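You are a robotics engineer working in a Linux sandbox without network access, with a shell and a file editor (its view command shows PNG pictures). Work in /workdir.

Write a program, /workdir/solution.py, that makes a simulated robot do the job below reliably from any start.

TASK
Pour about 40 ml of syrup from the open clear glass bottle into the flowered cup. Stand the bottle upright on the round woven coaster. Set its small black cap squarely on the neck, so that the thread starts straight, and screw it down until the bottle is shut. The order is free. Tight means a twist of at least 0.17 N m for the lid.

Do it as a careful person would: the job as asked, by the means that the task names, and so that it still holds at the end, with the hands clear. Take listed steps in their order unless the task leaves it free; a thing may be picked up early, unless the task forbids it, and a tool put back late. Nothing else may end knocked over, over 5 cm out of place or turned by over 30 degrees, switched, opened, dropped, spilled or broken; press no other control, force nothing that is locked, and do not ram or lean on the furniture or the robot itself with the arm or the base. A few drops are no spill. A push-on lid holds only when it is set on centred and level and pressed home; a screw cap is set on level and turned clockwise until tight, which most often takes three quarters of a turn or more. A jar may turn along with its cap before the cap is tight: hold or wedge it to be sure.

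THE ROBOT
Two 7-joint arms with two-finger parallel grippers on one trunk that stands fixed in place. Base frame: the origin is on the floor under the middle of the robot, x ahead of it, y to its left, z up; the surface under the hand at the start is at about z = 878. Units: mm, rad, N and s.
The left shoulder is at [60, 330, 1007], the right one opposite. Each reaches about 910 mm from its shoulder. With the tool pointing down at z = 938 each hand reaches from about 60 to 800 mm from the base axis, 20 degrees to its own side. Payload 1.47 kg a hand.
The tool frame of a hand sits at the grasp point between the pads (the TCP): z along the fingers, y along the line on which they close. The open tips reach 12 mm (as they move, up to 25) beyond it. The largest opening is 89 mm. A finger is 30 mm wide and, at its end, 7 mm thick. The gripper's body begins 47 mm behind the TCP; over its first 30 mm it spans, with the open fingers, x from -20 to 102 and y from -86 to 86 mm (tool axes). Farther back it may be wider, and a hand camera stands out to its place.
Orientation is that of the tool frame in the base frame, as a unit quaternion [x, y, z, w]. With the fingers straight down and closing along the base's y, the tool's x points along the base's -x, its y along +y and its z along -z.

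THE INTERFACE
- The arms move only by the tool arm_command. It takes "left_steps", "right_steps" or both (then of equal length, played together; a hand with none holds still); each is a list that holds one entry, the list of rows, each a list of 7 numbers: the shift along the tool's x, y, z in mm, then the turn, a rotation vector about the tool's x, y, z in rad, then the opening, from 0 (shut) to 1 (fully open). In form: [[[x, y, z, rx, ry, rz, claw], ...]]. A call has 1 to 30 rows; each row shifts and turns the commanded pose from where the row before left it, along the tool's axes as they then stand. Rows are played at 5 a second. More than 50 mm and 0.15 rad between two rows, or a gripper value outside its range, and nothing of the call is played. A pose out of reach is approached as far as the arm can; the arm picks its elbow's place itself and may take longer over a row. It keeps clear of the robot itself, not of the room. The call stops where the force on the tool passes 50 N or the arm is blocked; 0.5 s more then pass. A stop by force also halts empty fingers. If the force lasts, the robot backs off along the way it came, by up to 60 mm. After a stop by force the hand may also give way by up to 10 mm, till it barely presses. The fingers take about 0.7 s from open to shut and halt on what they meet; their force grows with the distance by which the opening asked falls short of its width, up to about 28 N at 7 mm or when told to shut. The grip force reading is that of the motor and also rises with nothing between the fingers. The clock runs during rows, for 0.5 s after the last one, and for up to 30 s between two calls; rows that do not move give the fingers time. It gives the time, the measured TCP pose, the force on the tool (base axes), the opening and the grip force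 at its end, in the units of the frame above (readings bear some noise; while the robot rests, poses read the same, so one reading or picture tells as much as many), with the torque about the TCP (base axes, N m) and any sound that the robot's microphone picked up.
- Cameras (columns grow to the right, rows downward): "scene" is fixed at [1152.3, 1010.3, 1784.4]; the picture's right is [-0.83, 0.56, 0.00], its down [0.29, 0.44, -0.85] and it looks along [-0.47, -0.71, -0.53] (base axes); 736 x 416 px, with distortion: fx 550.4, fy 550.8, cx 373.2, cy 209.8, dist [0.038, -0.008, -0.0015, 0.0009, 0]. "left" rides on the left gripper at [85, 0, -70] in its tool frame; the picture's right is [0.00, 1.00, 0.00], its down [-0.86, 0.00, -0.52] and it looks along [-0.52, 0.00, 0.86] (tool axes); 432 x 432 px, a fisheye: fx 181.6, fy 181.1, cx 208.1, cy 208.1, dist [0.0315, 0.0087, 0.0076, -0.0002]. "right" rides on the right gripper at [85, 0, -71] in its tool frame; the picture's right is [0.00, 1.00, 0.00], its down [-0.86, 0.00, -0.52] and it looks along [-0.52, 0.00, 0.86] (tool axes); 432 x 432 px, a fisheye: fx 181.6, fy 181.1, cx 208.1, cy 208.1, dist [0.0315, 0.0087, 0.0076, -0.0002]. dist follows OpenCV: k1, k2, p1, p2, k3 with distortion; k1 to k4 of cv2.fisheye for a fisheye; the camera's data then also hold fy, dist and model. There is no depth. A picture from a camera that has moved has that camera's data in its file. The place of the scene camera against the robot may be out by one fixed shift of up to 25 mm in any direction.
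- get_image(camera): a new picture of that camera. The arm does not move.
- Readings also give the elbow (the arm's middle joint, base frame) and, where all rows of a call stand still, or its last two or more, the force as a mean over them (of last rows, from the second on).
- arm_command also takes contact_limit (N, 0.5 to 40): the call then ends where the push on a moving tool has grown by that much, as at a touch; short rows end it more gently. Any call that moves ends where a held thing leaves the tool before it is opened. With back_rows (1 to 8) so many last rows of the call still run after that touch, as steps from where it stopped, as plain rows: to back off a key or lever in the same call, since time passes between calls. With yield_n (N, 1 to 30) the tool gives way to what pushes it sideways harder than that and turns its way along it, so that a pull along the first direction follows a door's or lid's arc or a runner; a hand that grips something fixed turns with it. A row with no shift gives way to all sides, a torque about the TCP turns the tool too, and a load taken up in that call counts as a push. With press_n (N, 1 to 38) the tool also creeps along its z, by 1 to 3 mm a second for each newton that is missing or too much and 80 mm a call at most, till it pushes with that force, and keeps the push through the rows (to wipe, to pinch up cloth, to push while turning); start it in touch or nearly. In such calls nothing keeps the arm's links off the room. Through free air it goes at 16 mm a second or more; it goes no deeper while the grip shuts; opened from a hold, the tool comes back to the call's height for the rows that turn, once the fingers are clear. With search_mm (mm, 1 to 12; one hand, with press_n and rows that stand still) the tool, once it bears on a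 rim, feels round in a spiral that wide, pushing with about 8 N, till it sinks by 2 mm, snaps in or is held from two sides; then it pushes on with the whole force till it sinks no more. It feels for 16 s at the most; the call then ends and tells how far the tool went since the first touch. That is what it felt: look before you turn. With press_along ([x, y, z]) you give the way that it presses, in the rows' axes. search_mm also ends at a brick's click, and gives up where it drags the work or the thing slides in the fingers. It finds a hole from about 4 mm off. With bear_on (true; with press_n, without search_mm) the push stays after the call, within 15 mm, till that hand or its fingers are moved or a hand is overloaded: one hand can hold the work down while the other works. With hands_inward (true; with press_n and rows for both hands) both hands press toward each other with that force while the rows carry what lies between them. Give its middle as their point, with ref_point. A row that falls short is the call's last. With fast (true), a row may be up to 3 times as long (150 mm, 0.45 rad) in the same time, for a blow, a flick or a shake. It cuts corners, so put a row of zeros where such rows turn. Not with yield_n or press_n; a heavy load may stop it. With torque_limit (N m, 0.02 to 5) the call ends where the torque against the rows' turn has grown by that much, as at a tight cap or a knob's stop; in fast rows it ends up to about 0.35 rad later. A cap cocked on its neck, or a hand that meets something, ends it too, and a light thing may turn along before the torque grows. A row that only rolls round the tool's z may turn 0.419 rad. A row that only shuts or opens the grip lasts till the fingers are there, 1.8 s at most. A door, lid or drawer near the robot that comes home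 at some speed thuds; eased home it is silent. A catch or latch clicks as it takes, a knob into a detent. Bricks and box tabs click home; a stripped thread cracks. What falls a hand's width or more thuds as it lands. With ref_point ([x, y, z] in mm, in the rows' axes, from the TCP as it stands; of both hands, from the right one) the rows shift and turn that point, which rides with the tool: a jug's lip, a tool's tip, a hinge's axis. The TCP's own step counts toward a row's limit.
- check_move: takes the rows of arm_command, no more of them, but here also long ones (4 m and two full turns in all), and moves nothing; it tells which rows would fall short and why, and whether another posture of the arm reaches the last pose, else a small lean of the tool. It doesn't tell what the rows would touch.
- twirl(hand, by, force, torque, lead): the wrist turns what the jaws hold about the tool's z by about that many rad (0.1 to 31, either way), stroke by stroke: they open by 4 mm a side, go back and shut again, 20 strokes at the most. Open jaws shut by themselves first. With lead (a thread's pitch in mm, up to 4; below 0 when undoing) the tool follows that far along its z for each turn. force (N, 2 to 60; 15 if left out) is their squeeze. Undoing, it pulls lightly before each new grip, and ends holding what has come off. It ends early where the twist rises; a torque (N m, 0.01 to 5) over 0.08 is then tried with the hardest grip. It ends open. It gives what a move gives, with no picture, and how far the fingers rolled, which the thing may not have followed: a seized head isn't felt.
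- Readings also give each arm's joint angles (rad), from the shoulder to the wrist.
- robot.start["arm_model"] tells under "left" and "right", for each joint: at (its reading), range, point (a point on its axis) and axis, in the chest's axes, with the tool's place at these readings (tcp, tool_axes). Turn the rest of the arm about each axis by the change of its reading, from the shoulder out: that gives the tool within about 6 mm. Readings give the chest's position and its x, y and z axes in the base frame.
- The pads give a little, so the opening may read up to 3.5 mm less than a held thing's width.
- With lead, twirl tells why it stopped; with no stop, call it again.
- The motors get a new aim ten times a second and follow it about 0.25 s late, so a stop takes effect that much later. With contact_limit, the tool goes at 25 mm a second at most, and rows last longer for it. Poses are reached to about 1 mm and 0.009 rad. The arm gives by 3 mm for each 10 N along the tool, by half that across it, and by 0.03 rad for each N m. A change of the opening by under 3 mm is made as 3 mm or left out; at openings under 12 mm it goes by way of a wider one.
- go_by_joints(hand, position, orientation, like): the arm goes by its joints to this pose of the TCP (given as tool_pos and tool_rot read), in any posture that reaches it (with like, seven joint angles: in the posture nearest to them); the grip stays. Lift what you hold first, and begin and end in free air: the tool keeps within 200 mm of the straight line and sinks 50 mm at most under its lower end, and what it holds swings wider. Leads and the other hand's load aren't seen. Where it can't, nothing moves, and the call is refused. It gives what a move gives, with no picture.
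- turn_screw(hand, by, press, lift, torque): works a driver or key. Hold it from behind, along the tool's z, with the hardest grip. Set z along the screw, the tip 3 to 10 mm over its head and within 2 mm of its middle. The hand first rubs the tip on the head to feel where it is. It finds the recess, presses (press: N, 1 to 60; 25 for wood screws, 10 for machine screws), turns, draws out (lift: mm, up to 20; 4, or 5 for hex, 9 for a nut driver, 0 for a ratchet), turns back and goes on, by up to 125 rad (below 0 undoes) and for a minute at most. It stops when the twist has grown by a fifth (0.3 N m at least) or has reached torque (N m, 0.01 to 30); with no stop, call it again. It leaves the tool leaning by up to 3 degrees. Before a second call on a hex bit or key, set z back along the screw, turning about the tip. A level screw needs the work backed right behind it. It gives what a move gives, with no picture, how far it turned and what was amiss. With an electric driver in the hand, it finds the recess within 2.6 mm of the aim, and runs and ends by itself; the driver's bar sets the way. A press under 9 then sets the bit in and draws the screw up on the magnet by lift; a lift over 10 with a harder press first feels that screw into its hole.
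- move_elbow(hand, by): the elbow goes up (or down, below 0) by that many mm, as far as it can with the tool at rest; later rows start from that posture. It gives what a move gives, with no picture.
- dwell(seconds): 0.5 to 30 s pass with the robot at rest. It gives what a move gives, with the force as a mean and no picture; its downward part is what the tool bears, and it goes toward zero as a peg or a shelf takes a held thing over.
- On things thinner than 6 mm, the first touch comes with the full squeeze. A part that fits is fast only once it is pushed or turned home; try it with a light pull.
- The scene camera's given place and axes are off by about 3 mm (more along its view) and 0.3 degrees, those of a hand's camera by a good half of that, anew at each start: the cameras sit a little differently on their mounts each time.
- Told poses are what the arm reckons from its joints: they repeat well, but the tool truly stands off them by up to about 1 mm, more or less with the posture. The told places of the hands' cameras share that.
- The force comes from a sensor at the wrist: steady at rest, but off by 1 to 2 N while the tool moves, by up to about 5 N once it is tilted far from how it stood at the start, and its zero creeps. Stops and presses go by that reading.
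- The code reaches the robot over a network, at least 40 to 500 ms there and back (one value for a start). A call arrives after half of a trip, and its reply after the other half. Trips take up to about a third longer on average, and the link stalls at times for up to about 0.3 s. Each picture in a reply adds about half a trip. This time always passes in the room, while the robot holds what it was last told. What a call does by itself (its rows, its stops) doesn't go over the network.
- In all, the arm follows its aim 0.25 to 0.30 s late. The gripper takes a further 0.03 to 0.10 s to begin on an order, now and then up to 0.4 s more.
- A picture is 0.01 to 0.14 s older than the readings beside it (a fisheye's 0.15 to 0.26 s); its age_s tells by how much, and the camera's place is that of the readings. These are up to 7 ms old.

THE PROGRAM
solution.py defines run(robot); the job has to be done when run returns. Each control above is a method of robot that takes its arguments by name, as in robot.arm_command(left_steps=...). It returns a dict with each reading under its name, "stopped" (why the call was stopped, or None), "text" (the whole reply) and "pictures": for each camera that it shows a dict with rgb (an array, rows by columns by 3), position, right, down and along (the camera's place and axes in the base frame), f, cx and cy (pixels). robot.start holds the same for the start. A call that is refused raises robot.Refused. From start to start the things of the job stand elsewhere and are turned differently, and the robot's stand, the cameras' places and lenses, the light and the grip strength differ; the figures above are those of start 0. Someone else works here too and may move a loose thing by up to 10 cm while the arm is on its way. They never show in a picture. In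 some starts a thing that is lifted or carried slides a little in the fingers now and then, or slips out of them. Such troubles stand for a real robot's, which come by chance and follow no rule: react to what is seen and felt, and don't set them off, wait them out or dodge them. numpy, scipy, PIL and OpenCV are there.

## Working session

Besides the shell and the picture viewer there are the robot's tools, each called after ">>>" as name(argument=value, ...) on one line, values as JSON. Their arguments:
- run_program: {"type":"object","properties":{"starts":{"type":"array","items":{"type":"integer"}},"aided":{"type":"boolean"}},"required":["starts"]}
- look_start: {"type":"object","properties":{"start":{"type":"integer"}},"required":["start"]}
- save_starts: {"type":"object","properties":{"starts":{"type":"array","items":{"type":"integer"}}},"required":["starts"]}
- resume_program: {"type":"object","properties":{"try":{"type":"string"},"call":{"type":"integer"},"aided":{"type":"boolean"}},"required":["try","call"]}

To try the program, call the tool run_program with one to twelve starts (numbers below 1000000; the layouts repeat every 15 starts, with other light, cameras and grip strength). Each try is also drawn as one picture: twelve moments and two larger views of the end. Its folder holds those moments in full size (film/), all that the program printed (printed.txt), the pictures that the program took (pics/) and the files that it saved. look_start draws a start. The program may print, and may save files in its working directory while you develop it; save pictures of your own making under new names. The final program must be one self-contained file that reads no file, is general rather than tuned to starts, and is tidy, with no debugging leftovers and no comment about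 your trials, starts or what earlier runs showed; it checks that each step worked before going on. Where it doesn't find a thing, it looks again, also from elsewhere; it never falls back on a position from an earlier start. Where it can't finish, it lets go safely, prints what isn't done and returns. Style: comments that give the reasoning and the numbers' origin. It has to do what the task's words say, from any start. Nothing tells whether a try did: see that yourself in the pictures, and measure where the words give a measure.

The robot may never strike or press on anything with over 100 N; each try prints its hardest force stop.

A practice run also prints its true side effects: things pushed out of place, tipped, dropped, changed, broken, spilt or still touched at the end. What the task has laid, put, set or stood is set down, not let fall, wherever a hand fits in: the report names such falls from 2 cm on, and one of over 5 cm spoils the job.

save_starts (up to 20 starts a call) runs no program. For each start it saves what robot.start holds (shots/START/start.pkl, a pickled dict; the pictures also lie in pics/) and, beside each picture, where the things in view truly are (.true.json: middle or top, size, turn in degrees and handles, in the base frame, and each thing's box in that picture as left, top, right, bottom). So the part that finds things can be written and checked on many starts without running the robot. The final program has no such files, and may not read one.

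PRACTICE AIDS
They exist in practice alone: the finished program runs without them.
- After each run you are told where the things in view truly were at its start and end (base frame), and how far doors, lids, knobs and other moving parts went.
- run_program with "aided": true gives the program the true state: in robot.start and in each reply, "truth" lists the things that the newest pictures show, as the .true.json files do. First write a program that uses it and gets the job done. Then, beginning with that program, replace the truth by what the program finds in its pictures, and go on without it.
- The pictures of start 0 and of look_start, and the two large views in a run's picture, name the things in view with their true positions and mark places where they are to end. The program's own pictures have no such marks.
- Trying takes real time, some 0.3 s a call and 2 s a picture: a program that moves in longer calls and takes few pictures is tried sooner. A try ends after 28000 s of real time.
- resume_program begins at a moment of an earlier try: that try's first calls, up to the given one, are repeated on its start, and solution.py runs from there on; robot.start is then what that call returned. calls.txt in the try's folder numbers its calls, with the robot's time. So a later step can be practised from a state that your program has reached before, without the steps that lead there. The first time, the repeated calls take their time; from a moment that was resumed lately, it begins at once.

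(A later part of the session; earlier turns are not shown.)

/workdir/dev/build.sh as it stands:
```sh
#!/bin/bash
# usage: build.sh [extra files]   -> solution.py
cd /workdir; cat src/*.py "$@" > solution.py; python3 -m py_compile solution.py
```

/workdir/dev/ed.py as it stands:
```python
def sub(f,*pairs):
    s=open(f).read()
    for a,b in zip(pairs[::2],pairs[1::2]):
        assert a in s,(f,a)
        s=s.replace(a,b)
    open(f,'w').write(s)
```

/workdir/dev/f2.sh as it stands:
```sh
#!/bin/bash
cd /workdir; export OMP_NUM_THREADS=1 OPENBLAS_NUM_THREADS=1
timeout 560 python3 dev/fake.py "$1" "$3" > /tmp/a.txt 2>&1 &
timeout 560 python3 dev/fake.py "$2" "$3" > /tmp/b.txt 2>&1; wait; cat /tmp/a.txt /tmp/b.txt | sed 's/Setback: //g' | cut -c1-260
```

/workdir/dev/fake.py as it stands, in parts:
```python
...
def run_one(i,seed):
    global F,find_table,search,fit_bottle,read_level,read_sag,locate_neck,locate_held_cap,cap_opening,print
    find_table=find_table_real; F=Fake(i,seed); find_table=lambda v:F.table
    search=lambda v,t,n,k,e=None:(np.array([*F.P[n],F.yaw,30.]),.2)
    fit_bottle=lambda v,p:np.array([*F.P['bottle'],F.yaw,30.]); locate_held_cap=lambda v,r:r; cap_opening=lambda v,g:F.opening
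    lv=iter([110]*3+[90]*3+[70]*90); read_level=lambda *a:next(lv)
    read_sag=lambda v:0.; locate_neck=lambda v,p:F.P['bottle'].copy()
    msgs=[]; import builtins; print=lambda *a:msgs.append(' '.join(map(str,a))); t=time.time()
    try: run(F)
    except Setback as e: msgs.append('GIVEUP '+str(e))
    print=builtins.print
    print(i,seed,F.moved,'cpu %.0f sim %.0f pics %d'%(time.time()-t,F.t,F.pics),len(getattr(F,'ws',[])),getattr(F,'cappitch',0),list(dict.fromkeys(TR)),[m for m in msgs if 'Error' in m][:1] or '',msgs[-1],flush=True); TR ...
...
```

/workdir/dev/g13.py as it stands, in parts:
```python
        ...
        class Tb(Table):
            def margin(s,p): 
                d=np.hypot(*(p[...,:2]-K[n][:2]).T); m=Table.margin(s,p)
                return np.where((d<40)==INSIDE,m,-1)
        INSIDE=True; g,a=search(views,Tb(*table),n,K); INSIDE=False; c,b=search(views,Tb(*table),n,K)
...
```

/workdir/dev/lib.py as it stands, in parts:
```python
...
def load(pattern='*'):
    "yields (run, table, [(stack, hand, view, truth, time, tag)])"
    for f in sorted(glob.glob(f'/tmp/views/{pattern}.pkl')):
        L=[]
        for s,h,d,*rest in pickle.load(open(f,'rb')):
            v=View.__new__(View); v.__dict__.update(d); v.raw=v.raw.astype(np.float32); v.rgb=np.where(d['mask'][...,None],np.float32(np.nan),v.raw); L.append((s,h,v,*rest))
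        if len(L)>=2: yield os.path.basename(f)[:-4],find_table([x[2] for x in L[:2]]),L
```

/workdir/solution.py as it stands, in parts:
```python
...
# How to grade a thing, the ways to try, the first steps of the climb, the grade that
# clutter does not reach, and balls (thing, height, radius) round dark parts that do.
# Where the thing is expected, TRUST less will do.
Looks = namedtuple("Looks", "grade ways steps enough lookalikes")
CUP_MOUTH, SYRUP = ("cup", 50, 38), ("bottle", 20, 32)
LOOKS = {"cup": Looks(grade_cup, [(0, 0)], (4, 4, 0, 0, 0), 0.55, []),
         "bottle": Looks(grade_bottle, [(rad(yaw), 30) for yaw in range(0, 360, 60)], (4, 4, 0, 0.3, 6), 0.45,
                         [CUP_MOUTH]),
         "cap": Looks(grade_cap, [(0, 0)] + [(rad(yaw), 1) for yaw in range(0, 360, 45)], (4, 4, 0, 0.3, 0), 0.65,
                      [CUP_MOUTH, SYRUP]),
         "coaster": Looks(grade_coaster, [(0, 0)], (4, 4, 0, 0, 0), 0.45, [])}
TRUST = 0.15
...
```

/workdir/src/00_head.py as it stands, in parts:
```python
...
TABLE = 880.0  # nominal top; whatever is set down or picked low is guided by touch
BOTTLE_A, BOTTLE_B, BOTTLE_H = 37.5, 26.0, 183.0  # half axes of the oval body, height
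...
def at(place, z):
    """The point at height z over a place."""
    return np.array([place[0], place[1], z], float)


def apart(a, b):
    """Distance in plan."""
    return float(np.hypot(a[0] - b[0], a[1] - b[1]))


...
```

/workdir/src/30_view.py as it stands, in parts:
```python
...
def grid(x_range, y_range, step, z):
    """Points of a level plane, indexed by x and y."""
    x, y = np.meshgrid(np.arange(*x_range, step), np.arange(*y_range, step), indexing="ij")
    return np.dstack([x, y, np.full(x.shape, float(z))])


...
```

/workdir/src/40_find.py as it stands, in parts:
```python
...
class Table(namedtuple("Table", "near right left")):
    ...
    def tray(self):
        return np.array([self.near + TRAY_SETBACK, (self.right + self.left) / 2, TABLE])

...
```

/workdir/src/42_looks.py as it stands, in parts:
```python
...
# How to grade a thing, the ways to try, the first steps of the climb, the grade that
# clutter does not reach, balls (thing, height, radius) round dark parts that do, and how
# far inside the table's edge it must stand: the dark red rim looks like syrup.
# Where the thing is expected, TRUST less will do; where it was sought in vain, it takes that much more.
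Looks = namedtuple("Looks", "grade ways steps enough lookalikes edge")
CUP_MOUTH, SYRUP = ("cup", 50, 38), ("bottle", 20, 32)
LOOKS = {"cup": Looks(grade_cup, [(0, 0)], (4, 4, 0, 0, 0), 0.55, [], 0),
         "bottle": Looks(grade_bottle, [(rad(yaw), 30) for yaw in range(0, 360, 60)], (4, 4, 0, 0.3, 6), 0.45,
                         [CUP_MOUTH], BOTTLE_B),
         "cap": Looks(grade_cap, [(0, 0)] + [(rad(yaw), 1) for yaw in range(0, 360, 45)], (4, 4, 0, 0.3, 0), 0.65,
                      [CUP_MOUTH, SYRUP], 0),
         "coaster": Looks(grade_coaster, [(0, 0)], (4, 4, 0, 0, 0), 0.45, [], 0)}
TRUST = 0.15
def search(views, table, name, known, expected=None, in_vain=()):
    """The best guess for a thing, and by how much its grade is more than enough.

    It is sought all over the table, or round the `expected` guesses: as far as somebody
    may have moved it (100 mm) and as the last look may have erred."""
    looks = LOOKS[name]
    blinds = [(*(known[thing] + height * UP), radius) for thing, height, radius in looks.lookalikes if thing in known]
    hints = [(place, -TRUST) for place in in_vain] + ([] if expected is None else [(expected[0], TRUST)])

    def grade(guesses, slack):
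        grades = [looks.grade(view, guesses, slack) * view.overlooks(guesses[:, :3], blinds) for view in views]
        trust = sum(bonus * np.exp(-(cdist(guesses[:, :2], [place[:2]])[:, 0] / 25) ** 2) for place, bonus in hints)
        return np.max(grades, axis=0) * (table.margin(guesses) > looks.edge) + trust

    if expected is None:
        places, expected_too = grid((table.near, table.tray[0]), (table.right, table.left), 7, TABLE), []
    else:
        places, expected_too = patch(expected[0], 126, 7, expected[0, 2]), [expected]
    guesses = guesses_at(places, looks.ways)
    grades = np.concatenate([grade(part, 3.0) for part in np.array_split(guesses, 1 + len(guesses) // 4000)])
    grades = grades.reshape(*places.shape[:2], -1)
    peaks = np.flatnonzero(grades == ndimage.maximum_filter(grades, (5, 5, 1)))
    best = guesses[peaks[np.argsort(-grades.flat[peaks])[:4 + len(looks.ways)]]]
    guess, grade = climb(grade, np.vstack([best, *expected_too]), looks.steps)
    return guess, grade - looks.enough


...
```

```bash
cd /workdir; sed -i 's/search=lambda v,t,n,k,e=None:/search=lambda v,t,n,k,e=None,in_vain=():/' dev/fake.py; dev/build.sh; cat > dev/g14.py <<'EOF'
exec(open('/workdir/dev/lib.py').read())
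seen=set(); part=int(sys.argv[1])
for k,(name,table,L) in enumerate(load('0[23]*')):
    st=name.split('start')[1]
    if table is None or st in seen or 'survey' not in L[0][0]: continue
    seen.add(st)
    if int(st)%2!=part: continue
    views=[x[2] for x in L[:2]]; T={**L[0][3],**L[1][3]}; K={n:at(T[n]['centre'],TABLE) for n in T}; out=[]; known={}
    for n in LOOKS:
        g,a=search(views,table,n,known); known[n]=g[:3]
        if n in K: out.append('%s %.2f err %.0f margin %.0f'%(n,a,apart(g,K[n]),table.margin(K[n])))
    print(name,' | '.join(out),flush=True)
EOF
export OMP_NUM_THREADS=1; (timeout 550 python3 dev/g14.py 0 > /tmp/a.txt 2>&1 &) ; timeout 550 python3 dev/g14.py 1 > /tmp/b.txt 2>&1; sleep 20; cat /tmp/a.txt /tmp/b.txt
```

```text
020_start18 cup 0.07 err 6 margin 28 | bottle 0.17 err 4 margin 223 | cap 0.20 err 1 margin 170 | coaster 0.36 err 6 margin 289
020_start20 cup 0.10 err 8 margin 186 | bottle 0.27 err 6 margin 148 | cap 0.29 err 7 margin 164 | coaster 0.46 err 2 margin 23
021_start22 cup 0.09 err 3 margin 19 | bottle 0.22 err 4 margin 244 | cap 0.32 err 5 margin 170 | coaster 0.51 err 3 margin 104
021_start24 cup 0.08 err 4 margin 97 | bottle 0.18 err 2 margin 132 | cap 0.27 err 2 margin 168 | coaster 0.51 err 2 margin 89
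021_start26 cup 0.11 err 5 margin 23 | bottle 0.17 err 5 margin 259 | cap 0.28 err 3 margin 168 | coaster 0.50 err 3 margin 95
021_start28 cup 0.02 err 6 margin 72 | bottle 0.30 err 7 margin 72 | cap 0.31 err 7 margin 166 | coaster 0.46 err 3 margin 39
025_start30 cup 0.18 err 5 margin 132 | bottle 0.16 err 5 margin 75 | cap 0.30 err 5 margin 164 | coaster 0.49 err 3 margin 37
025_start36 cup 0.08 err 4 margin 103 | bottle 0.26 err 9 margin 126 | cap 0.31 err 10 margin 164 | coaster 0.51 err 9 margin 147
025_start38 cup 0.14 err 1 margin 297 | bottle 0.12 err 3 margin 219 | cap 0.30 err 3 margin 164 | coaster 0.48 err 1 margin 19
030_start32 cup -0.01 err 3 margin 115 | bottle 0.18 err 9 margin 136 | cap 0.25 err 8 margin 160 | coaster 0.45 err 4 margin 47
030_start34 cup 0.02 err 4 margin 258 | bottle 0.13 err 7 margin 145 | cap 0.28 err 6 margin 164 | coaster 0.48 err 4 margin 54
030_start40 cup 0.08 err 6 margin 182 | bottle 0.25 err 7 margin 25 | cap 0.29 err 5 margin 172 | coaster 0.48 err 3 margin 16
030_start42 cup 0.07 err 6 margin 282 | bottle 0.28 err 6 margin 252 | cap 0.31 err 3 margin 166 | coaster 0.51 err 4 margin 36
030_start44 cup 0.02 err 1 margin 56 | bottle 0.25 err 2 margin 228 | cap 0.26 err 1 margin 168 | coaster 0.49 err 1 margin 85
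030_start48 cup 0.19 err 2 margin 32 | bottle 0.22 err 6 margin 219 | cap 0.27 err 1 margin 166 | coaster 0.44 err 1 margin 293
034_start70 cup 0.11 err 7 margin 182 | bottle 0.25 err 8 margin 21 | cap 0.31 err 5 margin 168 | coaster 0.50 err 4 margin 20
034_start74 cup 0.10 err 5 margin 52 | bottle 0.28 err 4 margin 224 | cap 0.31 err 2 margin 168 | coaster 0.51 err 2 margin 85
020_start15 cup 0.09 err 5 margin 136 | bottle 0.15 err 5 margin 70 | cap 0.30 err 5 margin 168 | coaster 0.49 err 5 margin 41
020_start17 cup 0.02 err 2 margin 111 | bottle 0.18 err 1 margin 144 | cap 0.27 err 2 margin 168 | coaster 0.45 err 3 margin 39
021_start21 cup 0.12 err 3 margin 99 | bottle 0.25 err 4 margin 118 | cap 0.26 err 3 margin 172 | coaster 0.46 err 3 margin 139
021_start23 cup 0.05 err 2 margin 293 | bottle 0.05 err 3 margin 216 | cap 0.23 err 3 margin 164 | coaster 0.47 err 3 margin 23
021_start25 cup 0.13 err 6 margin 186 | bottle 0.14 err 3 margin 29 | cap 0.29 err 2 margin 176 | coaster 0.50 err 2 margin 16
021_start27 cup -0.02 err 4 margin 282 | bottle 0.25 err 4 margin 252 | cap 0.28 err 5 margin 166 | coaster 0.47 err 2 margin 36
021_start29 cup 0.11 err 5 margin 56 | bottle 0.26 err 3 margin 228 | cap 0.28 err 1 margin 168 | coaster 0.50 err 3 margin 89
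021_start33 cup 0.13 err 2 margin 32 | bottle 0.25 err 2 margin 223 | cap 0.27 err 0 margin 170 | coaster 0.44 err 2 margin 293
025_start37 cup 0.15 err 1 margin 23 | bottle 0.23 err 3 margin 248 | cap 0.31 err 4 margin 166 | coaster 0.47 err 2 margin 100
030_start31 cup 0.05 err 5 margin 248 | bottle 0.23 err 4 margin 125 | cap 0.25 err 4 margin 168 | coaster 0.36 err 6 margin 43
030_start35 cup 0.09 err 5 margin 182 | bottle 0.28 err 7 margin 142 | cap 0.32 err 1 margin 168 | coaster 0.46 err 3 margin 27
030_start39 cup 0.09 err 9 margin 101 | bottle 0.19 err 4 margin 130 | cap 0.28 err 0 margin 168 | coaster 0.51 err 2 margin 93
030_start41 cup 0.13 err 3 margin 27 | bottle 0.14 err 5 margin 263 | cap 0.30 err 1 margin 168 | coaster 0.49 err 2 margin 95
030_start43 cup -0.00 err 5 margin 72 | bottle 0.33 err 2 margin 72 | cap 0.25 err 3 margin 166 | coaster 0.46 err 2 margin 35
030_start53 cup 0.08 err 6 margin 297 | bottle 0.06 err 3 margin 219 | cap 0.25 err 12 margin 164 | coaster 0.48 err 4 margin 19
032_start61 cup 0.05 err 3 margin 249 | bottle 0.24 err 4 margin 125 | cap 0.27 err 3 margin 168 | coaster 0.30 err 4 margin 43
032_start73 cup 0.11 err 8 margin 76 | bottle 0.31 err 9 margin 72 | cap 0.32 err 3 margin 166 | coaster 0.49 err 2 margin 35
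034_start63 cup 0.11 err 2 margin 32 | bottle 0.20 err 8 margin 223 | cap 0.28 err 5 margin 170 | coaster 0.40 err 4 margin 293
034_start67 cup 0.08 err 7 margin 23 | bottle 0.11 err 3 margin 248 | cap 0.27 err 4 margin 170 | coaster 0.50 err 5 margin 104
034_start69 cup 0.04 err 3 margin 92 | bottle 0.14 err 3 margin 128 | cap 0.25 err 1 margin 168 | coaster 0.48 err 1 margin 93
```

```bash
cd /workdir; cat > /tmp/e.py <<'EOF'
import sys; sys.path.insert(0,'dev')
from ed import sub
sub('src/42_looks.py',
'''# clutter does not reach, balls (thing, height, radius) round dark parts that do, and how
# far inside the table's edge it must stand: the dark red rim looks like syrup.
''','''# clutter does not reach, and balls (thing, height, radius) round dark parts that do.
''',' lookalikes edge")',' lookalikes")',
'0.55, [], 0),','0.55, []),','[CUP_MOUTH], BOTTLE_B),','[CUP_MOUTH]),','[CUP_MOUTH, SYRUP], 0),','[CUP_MOUTH, SYRUP]),','0.45, [], 0)}','0.45, [])}',
'''        return np.max(grades, axis=0) * (table.margin(guesses) > looks.edge) + trust
''','''        margin = table.margin(guesses)
        on_rim = expected is None and margin < 10  # from afar the table's dark red rim can pass for syrup
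        return np.max(grades, axis=0) * (margin > 0) + trust - TRUST * on_rim
''',
'''    It is sought all over the table, or round the `expected` guesses: as far as somebody
    may have moved it (100 mm) and as the last look may have erred."""''',
'''    It is sought on the table as far as the arms reach (970 mm), or round the `expected` guesses:
    as far as somebody may have moved it (100 mm) and as the last look may have erred."""''',
'grid((table.near, table.tray[0]), (table.right','grid((table.near, 970), (table.right')
EOF
python3 /tmp/e.py; dev/build.sh; export OMP_NUM_THREADS=1; sed -i 's/np.where((d<40)==INSIDE,m,-1)/np.where((d<40)==INSIDE,m,-1)/' dev/g13.py; (timeout 550 python3 dev/g13.py 0 > /tmp/a.txt 2>&1 &) ; timeout 550 python3 dev/g13.py 1 > /tmp/b.txt 2>&1; sleep 20; cat /tmp/a.txt /tmp/b.txt
```

```text
020_start18 cup 0.07/-0.21 | bottle 0.17/-0.02 | cap 0.20/-0.26 | coaster 0.36/-0.32
020_start20 cup 0.10/-0.17 | bottle 0.27/0.08 | cap 0.29/-0.07 | coaster 0.46/-0.29
021_start22 cup 0.09/-0.12 | bottle 0.22/-0.05 | cap 0.32/-0.12 | coaster 0.51/-0.29
021_start24 cup 0.08/-0.25 | bottle 0.18/-0.08 | cap 0.27/-0.25 | coaster 0.51/-0.27
021_start26 cup 0.11/-0.23 | bottle 0.17/-0.11 | cap 0.28/-0.18 | coaster 0.50/-0.32
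021_start28 cup 0.02/-0.16 | bottle 0.30/0.04 | cap 0.31/-0.30 | coaster 0.46/-0.33
025_start30 cup 0.18/-0.23 | bottle 0.16/-0.10 | cap 0.30/-0.09 | coaster 0.49/-0.32
025_start36 cup 0.08/-0.19 | bottle 0.26/-0.11 | cap 0.31/-0.20 | coaster 0.51/-0.31
025_start38 cup 0.14/-0.24 | bottle 0.12/-0.12 | cap 0.30/-0.13 | coaster 0.48/-0.28
030_start32 cup -0.01/-0.24 | bottle 0.18/-0.16 | cap 0.25/-0.25 | coaster 0.45/-0.32
030_start34 cup 0.02/-0.22 | bottle 0.13/-0.02 <<< clutter at [374.  42.] margin 54 reach 426; true margin 150 reach 801 | cap 0.28/-0.06 | coaster 0.48/-0.34
030_start40 cup 0.08/-0.18 | bottle 0.26/-0.14 | cap 0.29/-0.23 | coaster 0.48/-0.32
030_start42 cup 0.07/-0.18 | bottle 0.28/-0.12 | cap 0.31/-0.37 | coaster 0.51/-0.32
030_start44 cup 0.02/-0.26 | bottle 0.25/-0.04 | cap 0.26/-0.25 | coaster 0.49/-0.34
030_start48 cup 0.19/-0.16 | bottle 0.22/0.01 | cap 0.27/-0.22 | coaster 0.44/-0.29
034_start70 cup 0.11/-0.15 | bottle 0.28/-0.12 | cap 0.31/-0.23 | coaster 0.50/-0.32
034_start74 cup 0.10/-0.25 | bottle 0.28/0.04 | cap 0.31/-0.22 | coaster 0.51/-0.31
020_start15 cup 0.09/-0.21 | bottle 0.15/-0.10 | cap 0.30/-0.18 | coaster 0.49/-0.32
020_start17 cup 0.02/-0.26 | bottle 0.18/-0.17 | cap 0.27/-0.23 | coaster 0.45/-0.34
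021_start21 cup 0.12/-0.22 | bottle 0.25/-0.06 | cap 0.26/-0.17 | coaster 0.46/-0.32
021_start23 cup 0.05/-0.22 | bottle 0.05/-0.09 <<< clutter at [748. 366.] margin 10 reach 688; true margin 218 reach 766 | cap 0.23/-0.21 | coaster 0.47/-0.30
021_start25 cup 0.13/-0.26 | bottle 0.18/-0.12 | cap 0.29/-0.30 | coaster 0.50/-0.31
021_start27 cup -0.02/-0.20 | bottle 0.25/-0.04 | cap 0.28/-0.29 | coaster 0.47/-0.33
021_start29 cup 0.11/-0.19 | bottle 0.26/-0.03 | cap 0.28/-0.17 | coaster 0.50/-0.31
021_start33 cup 0.13/-0.22 | bottle 0.25/-0.00 | cap 0.27/-0.29 | coaster 0.44/-0.30
025_start37 cup 0.15/-0.14 | bottle 0.23/-0.08 | cap 0.31/-0.19 | coaster 0.47/-0.33
030_start31 cup 0.05/-0.26 | bottle 0.23/-0.07 | cap 0.25/-0.20 | coaster 0.36/-0.33
030_start35 cup 0.09/-0.24 | bottle 0.28/0.08 | cap 0.32/-0.06 | coaster 0.46/-0.29
030_start39 cup 0.09/-0.24 | bottle 0.19/-0.07 | cap 0.28/-0.07 | coaster 0.51/-0.26
030_start41 cup 0.13/-0.26 | bottle 0.14/-0.12 | cap 0.30/-0.14 | coaster 0.49/-0.30
030_start43 cup -0.00/-0.19 | bottle 0.33/-0.05 | cap 0.25/-0.31 | coaster 0.46/-0.33
030_start53 cup 0.08/-0.25 | bottle 0.06/-0.12 | cap 0.25/-0.16 | coaster 0.48/-0.31
032_start61 cup 0.05/-0.17 | bottle 0.24/-0.02 | cap 0.27/-0.16 | coaster 0.30/-0.30
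032_start73 cup 0.11/-0.16 | bottle 0.31/0.03 | cap 0.32/-0.31 | coaster 0.49/-0.34
034_start63 cup 0.11/-0.17 | bottle 0.20/-0.04 | cap 0.28/-0.27 | coaster 0.40/-0.28
034_start67 cup 0.08/-0.19 | bottle 0.11/-0.10 | cap 0.27/-0.14 | coaster 0.50/-0.34
034_start69 cup 0.04/-0.21 | bottle 0.14/-0.10 | cap 0.25/-0.11 | coaster 0.48/-0.29
```

```bash
cd /workdir; dev/build.sh; cp solution.py /tmp/final_035.py; awk 'length>120' solution.py | wc -l; python3 -m pyflakes solution.py 2>&1 | head; dev/f2.sh '0 1 2' '7 8 9' '[0]'
```

```text
0
python3.13: No module named pyflakes
Traceback (most recent call last):
  File "/workdir/dev/fake.py", line 93, in <module>
    for i in eval(sys.argv[1]): run_one(i,seed)
             ~~~~^^^^^^^^^^^^^
  File "<string>", line 1
    0 1 2
      ^
SyntaxError: invalid syntax
Traceback (most recent call last):
  File "/workdir/dev/fake.py", line 93, in <module>
    for i in eval(sys.argv[1]): run_one(i,seed)
             ~~~~^^^^^^^^^^^^^
  File "<string>", line 1
    7 8 9
      ^
SyntaxError: invalid syntax
```

>>> run_program(starts=[2002,2003,2005,2007,2009,2011])

```text
start 2002: the program ran to its end; ended at 398 s after 207 calls; force stops 0; side effects: none; picture: runs/035_start2002/film.png
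truly, at the start (base frame, mm): syrup bottle middle [759.0, 76.0, 971.0], turned -123.0 degrees; floral cup middle [659.0, 292.0, 914.0], turned -28.0 degrees; woven coaster middle [476.0, -67.0, 883.0], turned 167.0 degrees; lid middle [580.0, -150.0, 891.0], turned -90.0 degrees
truly, at the end (base frame, mm): syrup bottle middle [478.0, -69.0, 977.0], turned 159.0 degrees; floral cup middle [659.0, 292.0, 914.0], turned -28.0 degrees; woven coaster middle [476.0, -67.0, 883.0], turned 167.0 degrees; lid middle [478.0, -69.0, 1061.0], turned 37.0 degrees
truly, parts that move: salt mill top turns from 0 (shut) to 360 (open) degrees: 0 at the start, 0 to 0 on the way, 0 at the end; turntable turns from 0 (shut) to 360 (open) degrees: 0 at the start, 0 to 0 on the way, 0 at the end
0.0 ml poured, 98.9 ml left.
32.9 ml poured, 66.0 ml left.
37.7 ml poured, 61.1 ml left.
The cap is tight after 221 degrees.
Done.

start 2003: the program ran to its end; ended at 422 s after 224 calls; force stops 0; side effects: none; picture: runs/035_start2003/film.png
truly, at the start (base frame, mm): syrup bottle middle [771.0, -39.0, 971.0], turned -71.0 degrees; floral cup middle [678.0, 75.0, 914.0], turned 99.0 degrees; woven coaster middle [347.0, -55.0, 883.0], turned 137.0 degrees; lid middle [530.0, -100.0, 891.0], turned -90.0 degrees
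truly, at the end (base frame, mm): syrup bottle middle [349.0, -58.0, 977.0], turned -90.0 degrees; floral cup middle [678.0, 75.0, 914.0], turned 99.0 degrees; woven coaster middle [347.0, -55.0, 883.0], turned 137.0 degrees; lid middle [349.0, -58.0, 1061.0], turned -4.0 degrees
truly, parts that move: salt mill top turns from 0 (shut) to 360 (open) degrees: 0 at the start, 0 to 0 on the way, 0 at the end; turntable turns from 0 (shut) to 360 (open) degrees: 0 at the start, 0 to 0 on the way, 0 at the end
0.0 ml poured, 88.2 ml left.
35.9 ml poured, 52.3 ml left.
37.8 ml poured, 50.4 ml left.
The cap is tight after 211 degrees.
Done.

start 2005: the program ran to its end; ended at 449 s after 211 calls; force stops 0; side effects: none; picture: runs/035_start2005/film.png
truly, at the start (base frame, mm): syrup bottle middle [683.0, -347.0, 971.0], turned -133.0 degrees; floral cup middle [589.0, 69.0, 914.0], turned -60.0 degrees; woven coaster middle [392.0, -112.0, 883.0], turned 84.0 degrees; lid middle [580.0, -200.0, 891.0], turned -90.0 degrees
truly, at the end (base frame, mm): syrup bottle middle [388.0, -113.0, 977.0], turned 125.0 degrees; floral cup middle [589.0, 69.0, 914.0], turned -60.0 degrees; woven coaster middle [392.0, -112.0, 883.0], turned 84.0 degrees; lid middle [388.0, -113.0, 1061.0], turned 10.0 degrees
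truly, parts that move: salt mill top turns from 0 (shut) to 360 (open) degrees: 0 at the start, 0 to 0 on the way, 0 at the end
0.0 ml poured, 101.5 ml left.
32.0 ml poured, 69.5 ml left.
39.6 ml poured, 62.0 ml left.
The cap is tight after 241 degrees.
Done.

start 2007: the program ran to its end; ended at 541 s after 260 calls; force stops 0; side effects: none; picture: runs/035_start2007/film.png
truly, at the start (base frame, mm): syrup bottle middle [779.0, -60.0, 971.0], turned 80.0 degrees; floral cup middle [677.0, 31.0, 914.0], turned 0.0 degrees; woven coaster middle [412.0, -125.0, 883.0], turned -135.0 degrees; lid middle [580.0, -150.0, 891.0], turned -90.0 degrees
truly, at the end (base frame, mm): syrup bottle middle [410.0, -125.0, 977.0], turned 50.0 degrees; floral cup middle [677.0, 31.0, 914.0], turned 0.0 degrees; woven coaster middle [412.0, -125.0, 883.0], turned -135.0 degrees; lid middle [410.0, -125.0, 1061.0], turned 2.0 degrees
truly, parts that move: salt mill top turns from 0 (shut) to 360 (open) degrees: 0 at the start, 0 to 0 on the way, 0 at the end; turntable turns from 0 (shut) to 360 (open) degrees: 0 at the start, 0 to 0 on the way, 0 at the end
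The bottle slid 24 mm in the fingers.
0.0 ml poured, 94.8 ml left.
34.4 ml poured, 60.5 ml left.
The bottle slid 22 mm in the fingers.
39.0 ml poured, 55.8 ml left.
The bottle slid 20 mm in the fingers.
The cap is tight after 242 degrees.
Done.

start 2009: the program ran to its end; ended at 430 s after 211 calls; force stops 0; side effects: none; picture: runs/035_start2009/film.png
truly, at the start (base frame, mm): syrup bottle middle [766.0, 144.0, 971.0], turned 75.0 degrees; floral cup middle [643.0, 332.0, 914.0], turned 123.0 degrees; woven coaster middle [461.0, 115.0, 883.0], turned -45.0 degrees
truly, at the end (base frame, mm): syrup bottle middle [464.0, 121.0, 977.0], turned 49.0 degrees; floral cup middle [643.0, 332.0, 914.0], turned 123.0 degrees; woven coaster middle [461.0, 115.0, 883.0], turned -45.0 degrees; lid middle [464.0, 121.0, 1061.0], turned 112.0 degrees
truly, parts that move: salt mill top turns from 0 (shut) to 360 (open) degrees: 0 at the start, 0 to 0 on the way, 0 at the end; turntable turns from 0 (shut) to 360 (open) degrees: 0 at the start, 0 to 0 on the way, 0 at the end
0.0 ml poured, 109.2 ml left.
36.2 ml poured, 73.0 ml left.
39.7 ml poured, 69.5 ml left.
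The cap is tight after 262 degrees.
Done.

start 2011: the program ran to its end; ended at 314 s after 174 calls; force stops 0; side effects: none; picture: runs/035_start2011/film.png
truly, at the start (base frame, mm): syrup bottle middle [497.0, -187.0, 971.0], turned -42.0 degrees; floral cup middle [685.0, -103.0, 914.0], turned 57.0 degrees; woven coaster middle [415.0, 110.0, 883.0], turned -76.0 degrees; lid middle [580.0, -200.0, 891.0], turned -90.0 degrees
truly, at the end (base frame, mm): syrup bottle middle [418.0, 109.0, 977.0], turned 0.0 degrees; floral cup middle [685.0, -103.0, 914.0], turned 57.0 degrees; woven coaster middle [415.0, 110.0, 883.0], turned -76.0 degrees; lid middle [418.0, 109.0, 1061.0], turned 69.0 degrees
truly, parts that move: salt mill top turns from 0 (shut) to 360 (open) degrees: 0 at the start, 0 to 0 on the way, 0 at the end
0.0 ml poured, 112.3 ml left.
34.1 ml poured, 78.2 ml left.
38.6 ml poured, 73.6 ml left.
The cap is tight after 251 degrees.
Done.
```

View /workdir/runs/035_start2007/film.png

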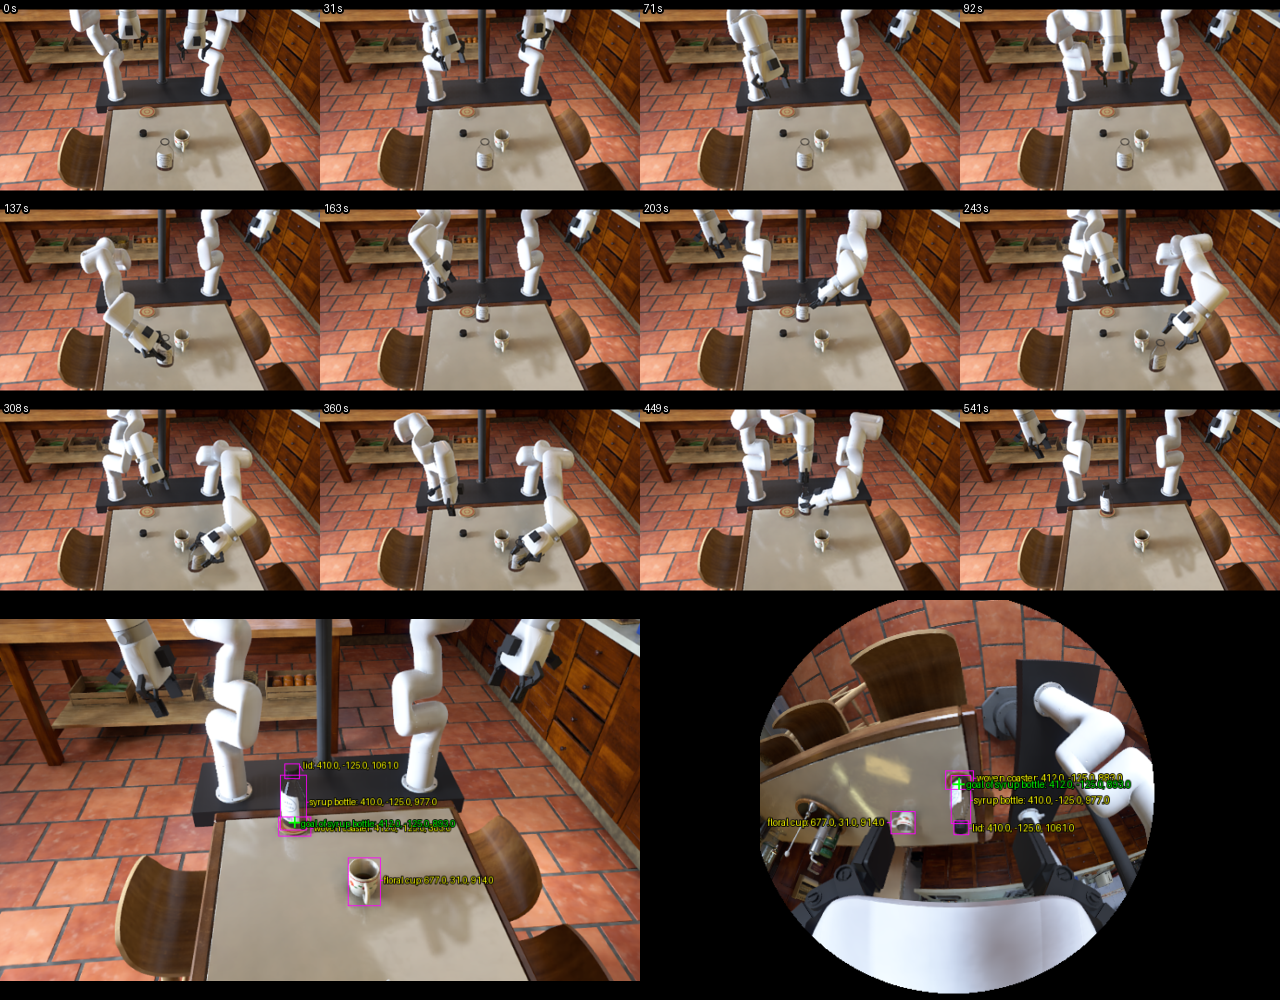

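>>> run_program(starts=[2013,2014,2015,2016,2019,2021,2023,2025,2027])

```text
start 2013: the program ran to its end; ended at 456 s after 218 calls; force stops 0; side effects: none; picture: runs/036_start2013/film.png
truly, at the start (base frame, mm): syrup bottle middle [790.0, -97.0, 971.0], turned 46.0 degrees; floral cup middle [398.0, 112.0, 914.0], turned -109.0 degrees; woven coaster middle [665.0, -8.0, 883.0], turned -152.0 degrees
truly, at the end (base frame, mm): syrup bottle middle [666.0, -6.0, 977.0], turned 21.0 degrees; floral cup middle [398.0, 112.0, 914.0], turned -109.0 degrees; woven coaster middle [665.0, -8.0, 883.0], turned -152.0 degrees
truly, parts that move: salt mill top turns from 0 (shut) to 360 (open) degrees: 0 at the start, 0 to 0 on the way, 0 at the end; turntable turns from 0 (shut) to 360 (open) degrees: 0 at the start, 0 to 0 on the way, 0 at the end
0.0 ml poured, 90.6 ml left.
32.9 ml poured, 57.7 ml left.
38.3 ml poured, 52.4 ml left.
The cap is tight after 243 degrees.
Done.

start 2014: the program ran to its end; ended at 417 s after 213 calls; force stops 0; side effects: none; picture: runs/036_start2014/film.png
truly, at the start (base frame, mm): syrup bottle middle [832.0, 92.0, 971.0], turned -126.0 degrees; floral cup middle [575.0, 110.0, 914.0], turned 125.0 degrees; woven coaster middle [374.0, 65.0, 883.0], turned -99.0 degrees; lid middle [530.0, 0.0, 891.0], turned -90.0 degrees
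truly, at the end (base frame, mm): syrup bottle middle [378.0, 60.0, 977.0], turned -88.0 degrees; floral cup middle [575.0, 110.0, 914.0], turned 125.0 degrees; woven coaster middle [374.0, 65.0, 883.0], turned -99.0 degrees; lid middle [378.0, 60.0, 1061.0], turned -11.0 degrees
truly, parts that move: salt mill top turns from 0 (shut) to 360 (open) degrees: 0 at the start, 0 to 0 on the way, 0 at the end; turntable turns from 0 (shut) to 360 (open) degrees: 0 at the start, 0 to 0 on the way, 0 at the end
0.0 ml poured, 97.8 ml left.
34.5 ml poured, 63.3 ml left.
40.3 ml poured, 57.5 ml left.
The cap is tight after 243 degrees.
Done.

start 2015: the program ran to its end; ended at 427 s after 212 calls; force stops 0; side effects: none; picture: runs/036_start2015/film.png
truly, at the start (base frame, mm): syrup bottle middle [886.0, -114.0, 971.0], turned 138.0 degrees; floral cup middle [749.0, 176.0, 914.0], turned -148.0 degrees; woven coaster middle [355.0, 168.0, 883.0], turned 62.0 degrees; lid middle [530.0, -100.0, 891.0], turned -90.0 degrees
truly, at the end (base frame, mm): syrup bottle middle [352.0, 164.0, 977.0], turned 36.0 degrees; floral cup middle [749.0, 176.0, 914.0], turned -148.0 degrees; woven coaster middle [355.0, 168.0, 883.0], turned 62.0 degrees; lid middle [352.0, 164.0, 1061.0], turned -15.0 degrees
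truly, parts that move: salt mill top turns from 0 (shut) to 360 (open) degrees: 0 at the start, 0 to 0 on the way, 0 at the end; turntable turns from 0 (shut) to 360 (open) degrees: 0 at the start, 0 to 0 on the way, 0 at the end
The cap has been moved.
0.0 ml poured, 109.6 ml left.
37.1 ml poured, 72.5 ml left.
39.8 ml poured, 69.7 ml left.
The cap is tight after 255 degrees.
Done.

start 2016: the program ran to its end; ended at 293 s after 162 calls; force stops 0; side effects: none; picture: runs/036_start2016/film.png
truly, at the start (base frame, mm): syrup bottle middle [494.0, -184.0, 971.0], turned -52.0 degrees; floral cup middle [697.0, 186.0, 914.0], turned 41.0 degrees; woven coaster middle [515.0, 24.0, 883.0], turned 5.0 degrees
truly, at the end (base frame, mm): syrup bottle middle [515.0, 22.0, 977.0], turned 24.0 degrees; floral cup middle [697.0, 186.0, 914.0], turned 41.0 degrees; woven coaster middle [515.0, 24.0, 883.0], turned 5.0 degrees; lid middle [515.0, 22.0, 1061.0], turned 67.0 degrees
truly, parts that move: salt mill top turns from 0 (shut) to 360 (open) degrees: 0 at the start, 0 to 0 on the way, 0 at the end; turntable turns from 0 (shut) to 360 (open) degrees: 0 at the start, 0 to 0 on the way, 0 at the end
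0.0 ml poured, 115.2 ml left.
37.8 ml poured, 77.3 ml left.
The cap is tight after 239 degrees.
The cup has been moved.
Done.

start 2019: the program ran to its end; ended at 361 s after 207 calls; force stops 0; side effects: none; picture: runs/036_start2019/film.png
truly, at the start (base frame, mm): syrup bottle middle [885.0, -90.0, 971.0], turned -99.0 degrees; floral cup middle [697.0, 297.0, 914.0], turned 70.0 degrees; woven coaster middle [417.0, -32.0, 883.0], turned 139.0 degrees
truly, at the end (base frame, mm): syrup bottle middle [420.0, -34.0, 977.0], turned -83.0 degrees; floral cup middle [697.0, 297.0, 914.0], turned 70.0 degrees; woven coaster middle [417.0, -32.0, 883.0], turned 139.0 degrees; lid middle [420.0, -34.0, 1061.0], turned -5.0 degrees
truly, parts that move: salt mill top turns from 0 (shut) to 360 (open) degrees: 0 at the start, 0 to 0 on the way, 0 at the end; turntable turns from 0 (shut) to 360 (open) degrees: 0 at the start, 0 to 0 on the way, 0 at the end
0.0 ml poured, 109.3 ml left.
36.6 ml poured, 72.7 ml left.
38.2 ml poured, 71.2 ml left.
The cap is tight after 229 degrees.
Done.

start 2021: the program ran to its end; ended at 426 s after 200 calls; force stops 0; side effects: none; picture: runs/036_start2021/film.png
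truly, at the start (base frame, mm): syrup bottle middle [799.0, -87.0, 971.0], turned -53.0 degrees; floral cup middle [498.0, 145.0, 914.0], turned -166.0 degrees; woven coaster middle [519.0, -114.0, 883.0], turned -146.0 degrees; lid middle [630.0, -300.0, 891.0], turned -90.0 degrees
truly, at the end (base frame, mm): syrup bottle middle [515.0, -117.0, 977.0], turned -110.0 degrees; floral cup middle [498.0, 145.0, 914.0], turned -166.0 degrees; woven coaster middle [519.0, -114.0, 883.0], turned -146.0 degrees; lid middle [515.0, -117.0, 1061.0], turned 3.0 degrees
truly, parts that move: salt mill top turns from 0 (shut) to 360 (open) degrees: 0 at the start, 0 to 0 on the way, 0 at the end; turntable turns from 0 (shut) to 360 (open) degrees: 0 at the start, 0 to 0 on the way, 0 at the end
0.0 ml poured, 91.3 ml left.
31.0 ml poured, 60.3 ml left.
36.7 ml poured, 54.6 ml left.
37.9 ml poured, 53.4 ml left.
The cap is tight after 249 degrees.
Done.

start 2023: the program ran to its end; ended at 319 s after 182 calls; force stops 0; side effects: none; picture: runs/036_start2023/film.png
truly, at the start (base frame, mm): syrup bottle middle [681.0, -244.0, 971.0], turned 3.0 degrees; floral cup middle [575.0, 231.0, 914.0], turned -121.0 degrees; woven coaster middle [411.0, -164.0, 883.0], turned 100.0 degrees; lid middle [580.0, -150.0, 891.0], turned -90.0 degrees
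truly, at the end (base frame, mm): syrup bottle middle [410.0, -169.0, 977.0], turned -35.0 degrees; floral cup middle [575.0, 231.0, 914.0], turned -121.0 degrees; woven coaster middle [411.0, -164.0, 883.0], turned 100.0 degrees; lid middle [410.0, -169.0, 1061.0], turned 9.0 degrees
truly, parts that move: salt mill top turns from 0 (shut) to 360 (open) degrees: 0 at the start, 0 to 0 on the way, 0 at the end
0.0 ml poured, 105.7 ml left.
35.5 ml poured, 70.2 ml left.
37.7 ml poured, 68.1 ml left.
The cap is tight after 229 degrees.
Done.

start 2025: the program ran to its end; ended at 327 s after 184 calls; force stops 0; side effects: none; picture: runs/036_start2025/film.png
truly, at the start (base frame, mm): syrup bottle middle [902.0, 121.0, 971.0], turned -55.0 degrees; floral cup middle [458.0, 348.0, 914.0], turned 83.0 degrees; woven coaster middle [361.0, -11.0, 883.0], turned 139.0 degrees; lid middle [530.0, 0.0, 891.0], turned -90.0 degrees
truly, at the end (base frame, mm): syrup bottle middle [359.0, -12.0, 977.0], turned -100.0 degrees; floral cup middle [458.0, 348.0, 914.0], turned 83.0 degrees; woven coaster middle [361.0, -11.0, 883.0], turned 139.0 degrees; lid middle [359.0, -12.0, 1061.0], turned -9.0 degrees
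truly, parts that move: salt mill top turns from 0 (shut) to 360 (open) degrees: 0 at the start, 0 to 0 on the way, 0 at the end; turntable turns from 0 (shut) to 360 (open) degrees: 0 at the start, 0 to 0 on the way, 0 at the end
0.0 ml poured, 85.1 ml left.
31.5 ml poured, 53.6 ml left.
38.3 ml poured, 46.8 ml left.
The cap is tight after 229 degrees.
Done.

start 2027: the program ran to its end; ended at 415 s after 227 calls; force stops 0; side effects: none; picture: runs/036_start2027/film.png
truly, at the start (base frame, mm): syrup bottle middle [856.0, -224.0, 971.0], turned -128.0 degrees; floral cup middle [665.0, 177.0, 914.0], turned 126.0 degrees; woven coaster middle [467.0, -85.0, 883.0], turned 22.0 degrees
truly, at the end (base frame, mm): syrup bottle middle [468.0, -86.0, 977.0], turned 139.0 degrees; floral cup middle [665.0, 177.0, 914.0], turned 126.0 degrees; woven coaster middle [467.0, -85.0, 883.0], turned 22.0 degrees; lid middle [468.0, -86.0, 1061.0], turned 20.0 degrees
truly, parts that move: salt mill top turns from 0 (shut) to 360 (open) degrees: 0 at the start, 0 to 0 on the way, 0 at the end; turntable turns from 0 (shut) to 360 (open) degrees: 0 at the start, 0 to 0 on the way, 0 at the end
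The bottle slid 26 mm in the fingers.
0.0 ml poured, 91.7 ml left.
30.4 ml poured, 61.3 ml left.
38.6 ml poured, 53.1 ml left.
The bottle slid 22 mm in the fingers.
The cap is tight after 252 degrees.
Done.
```

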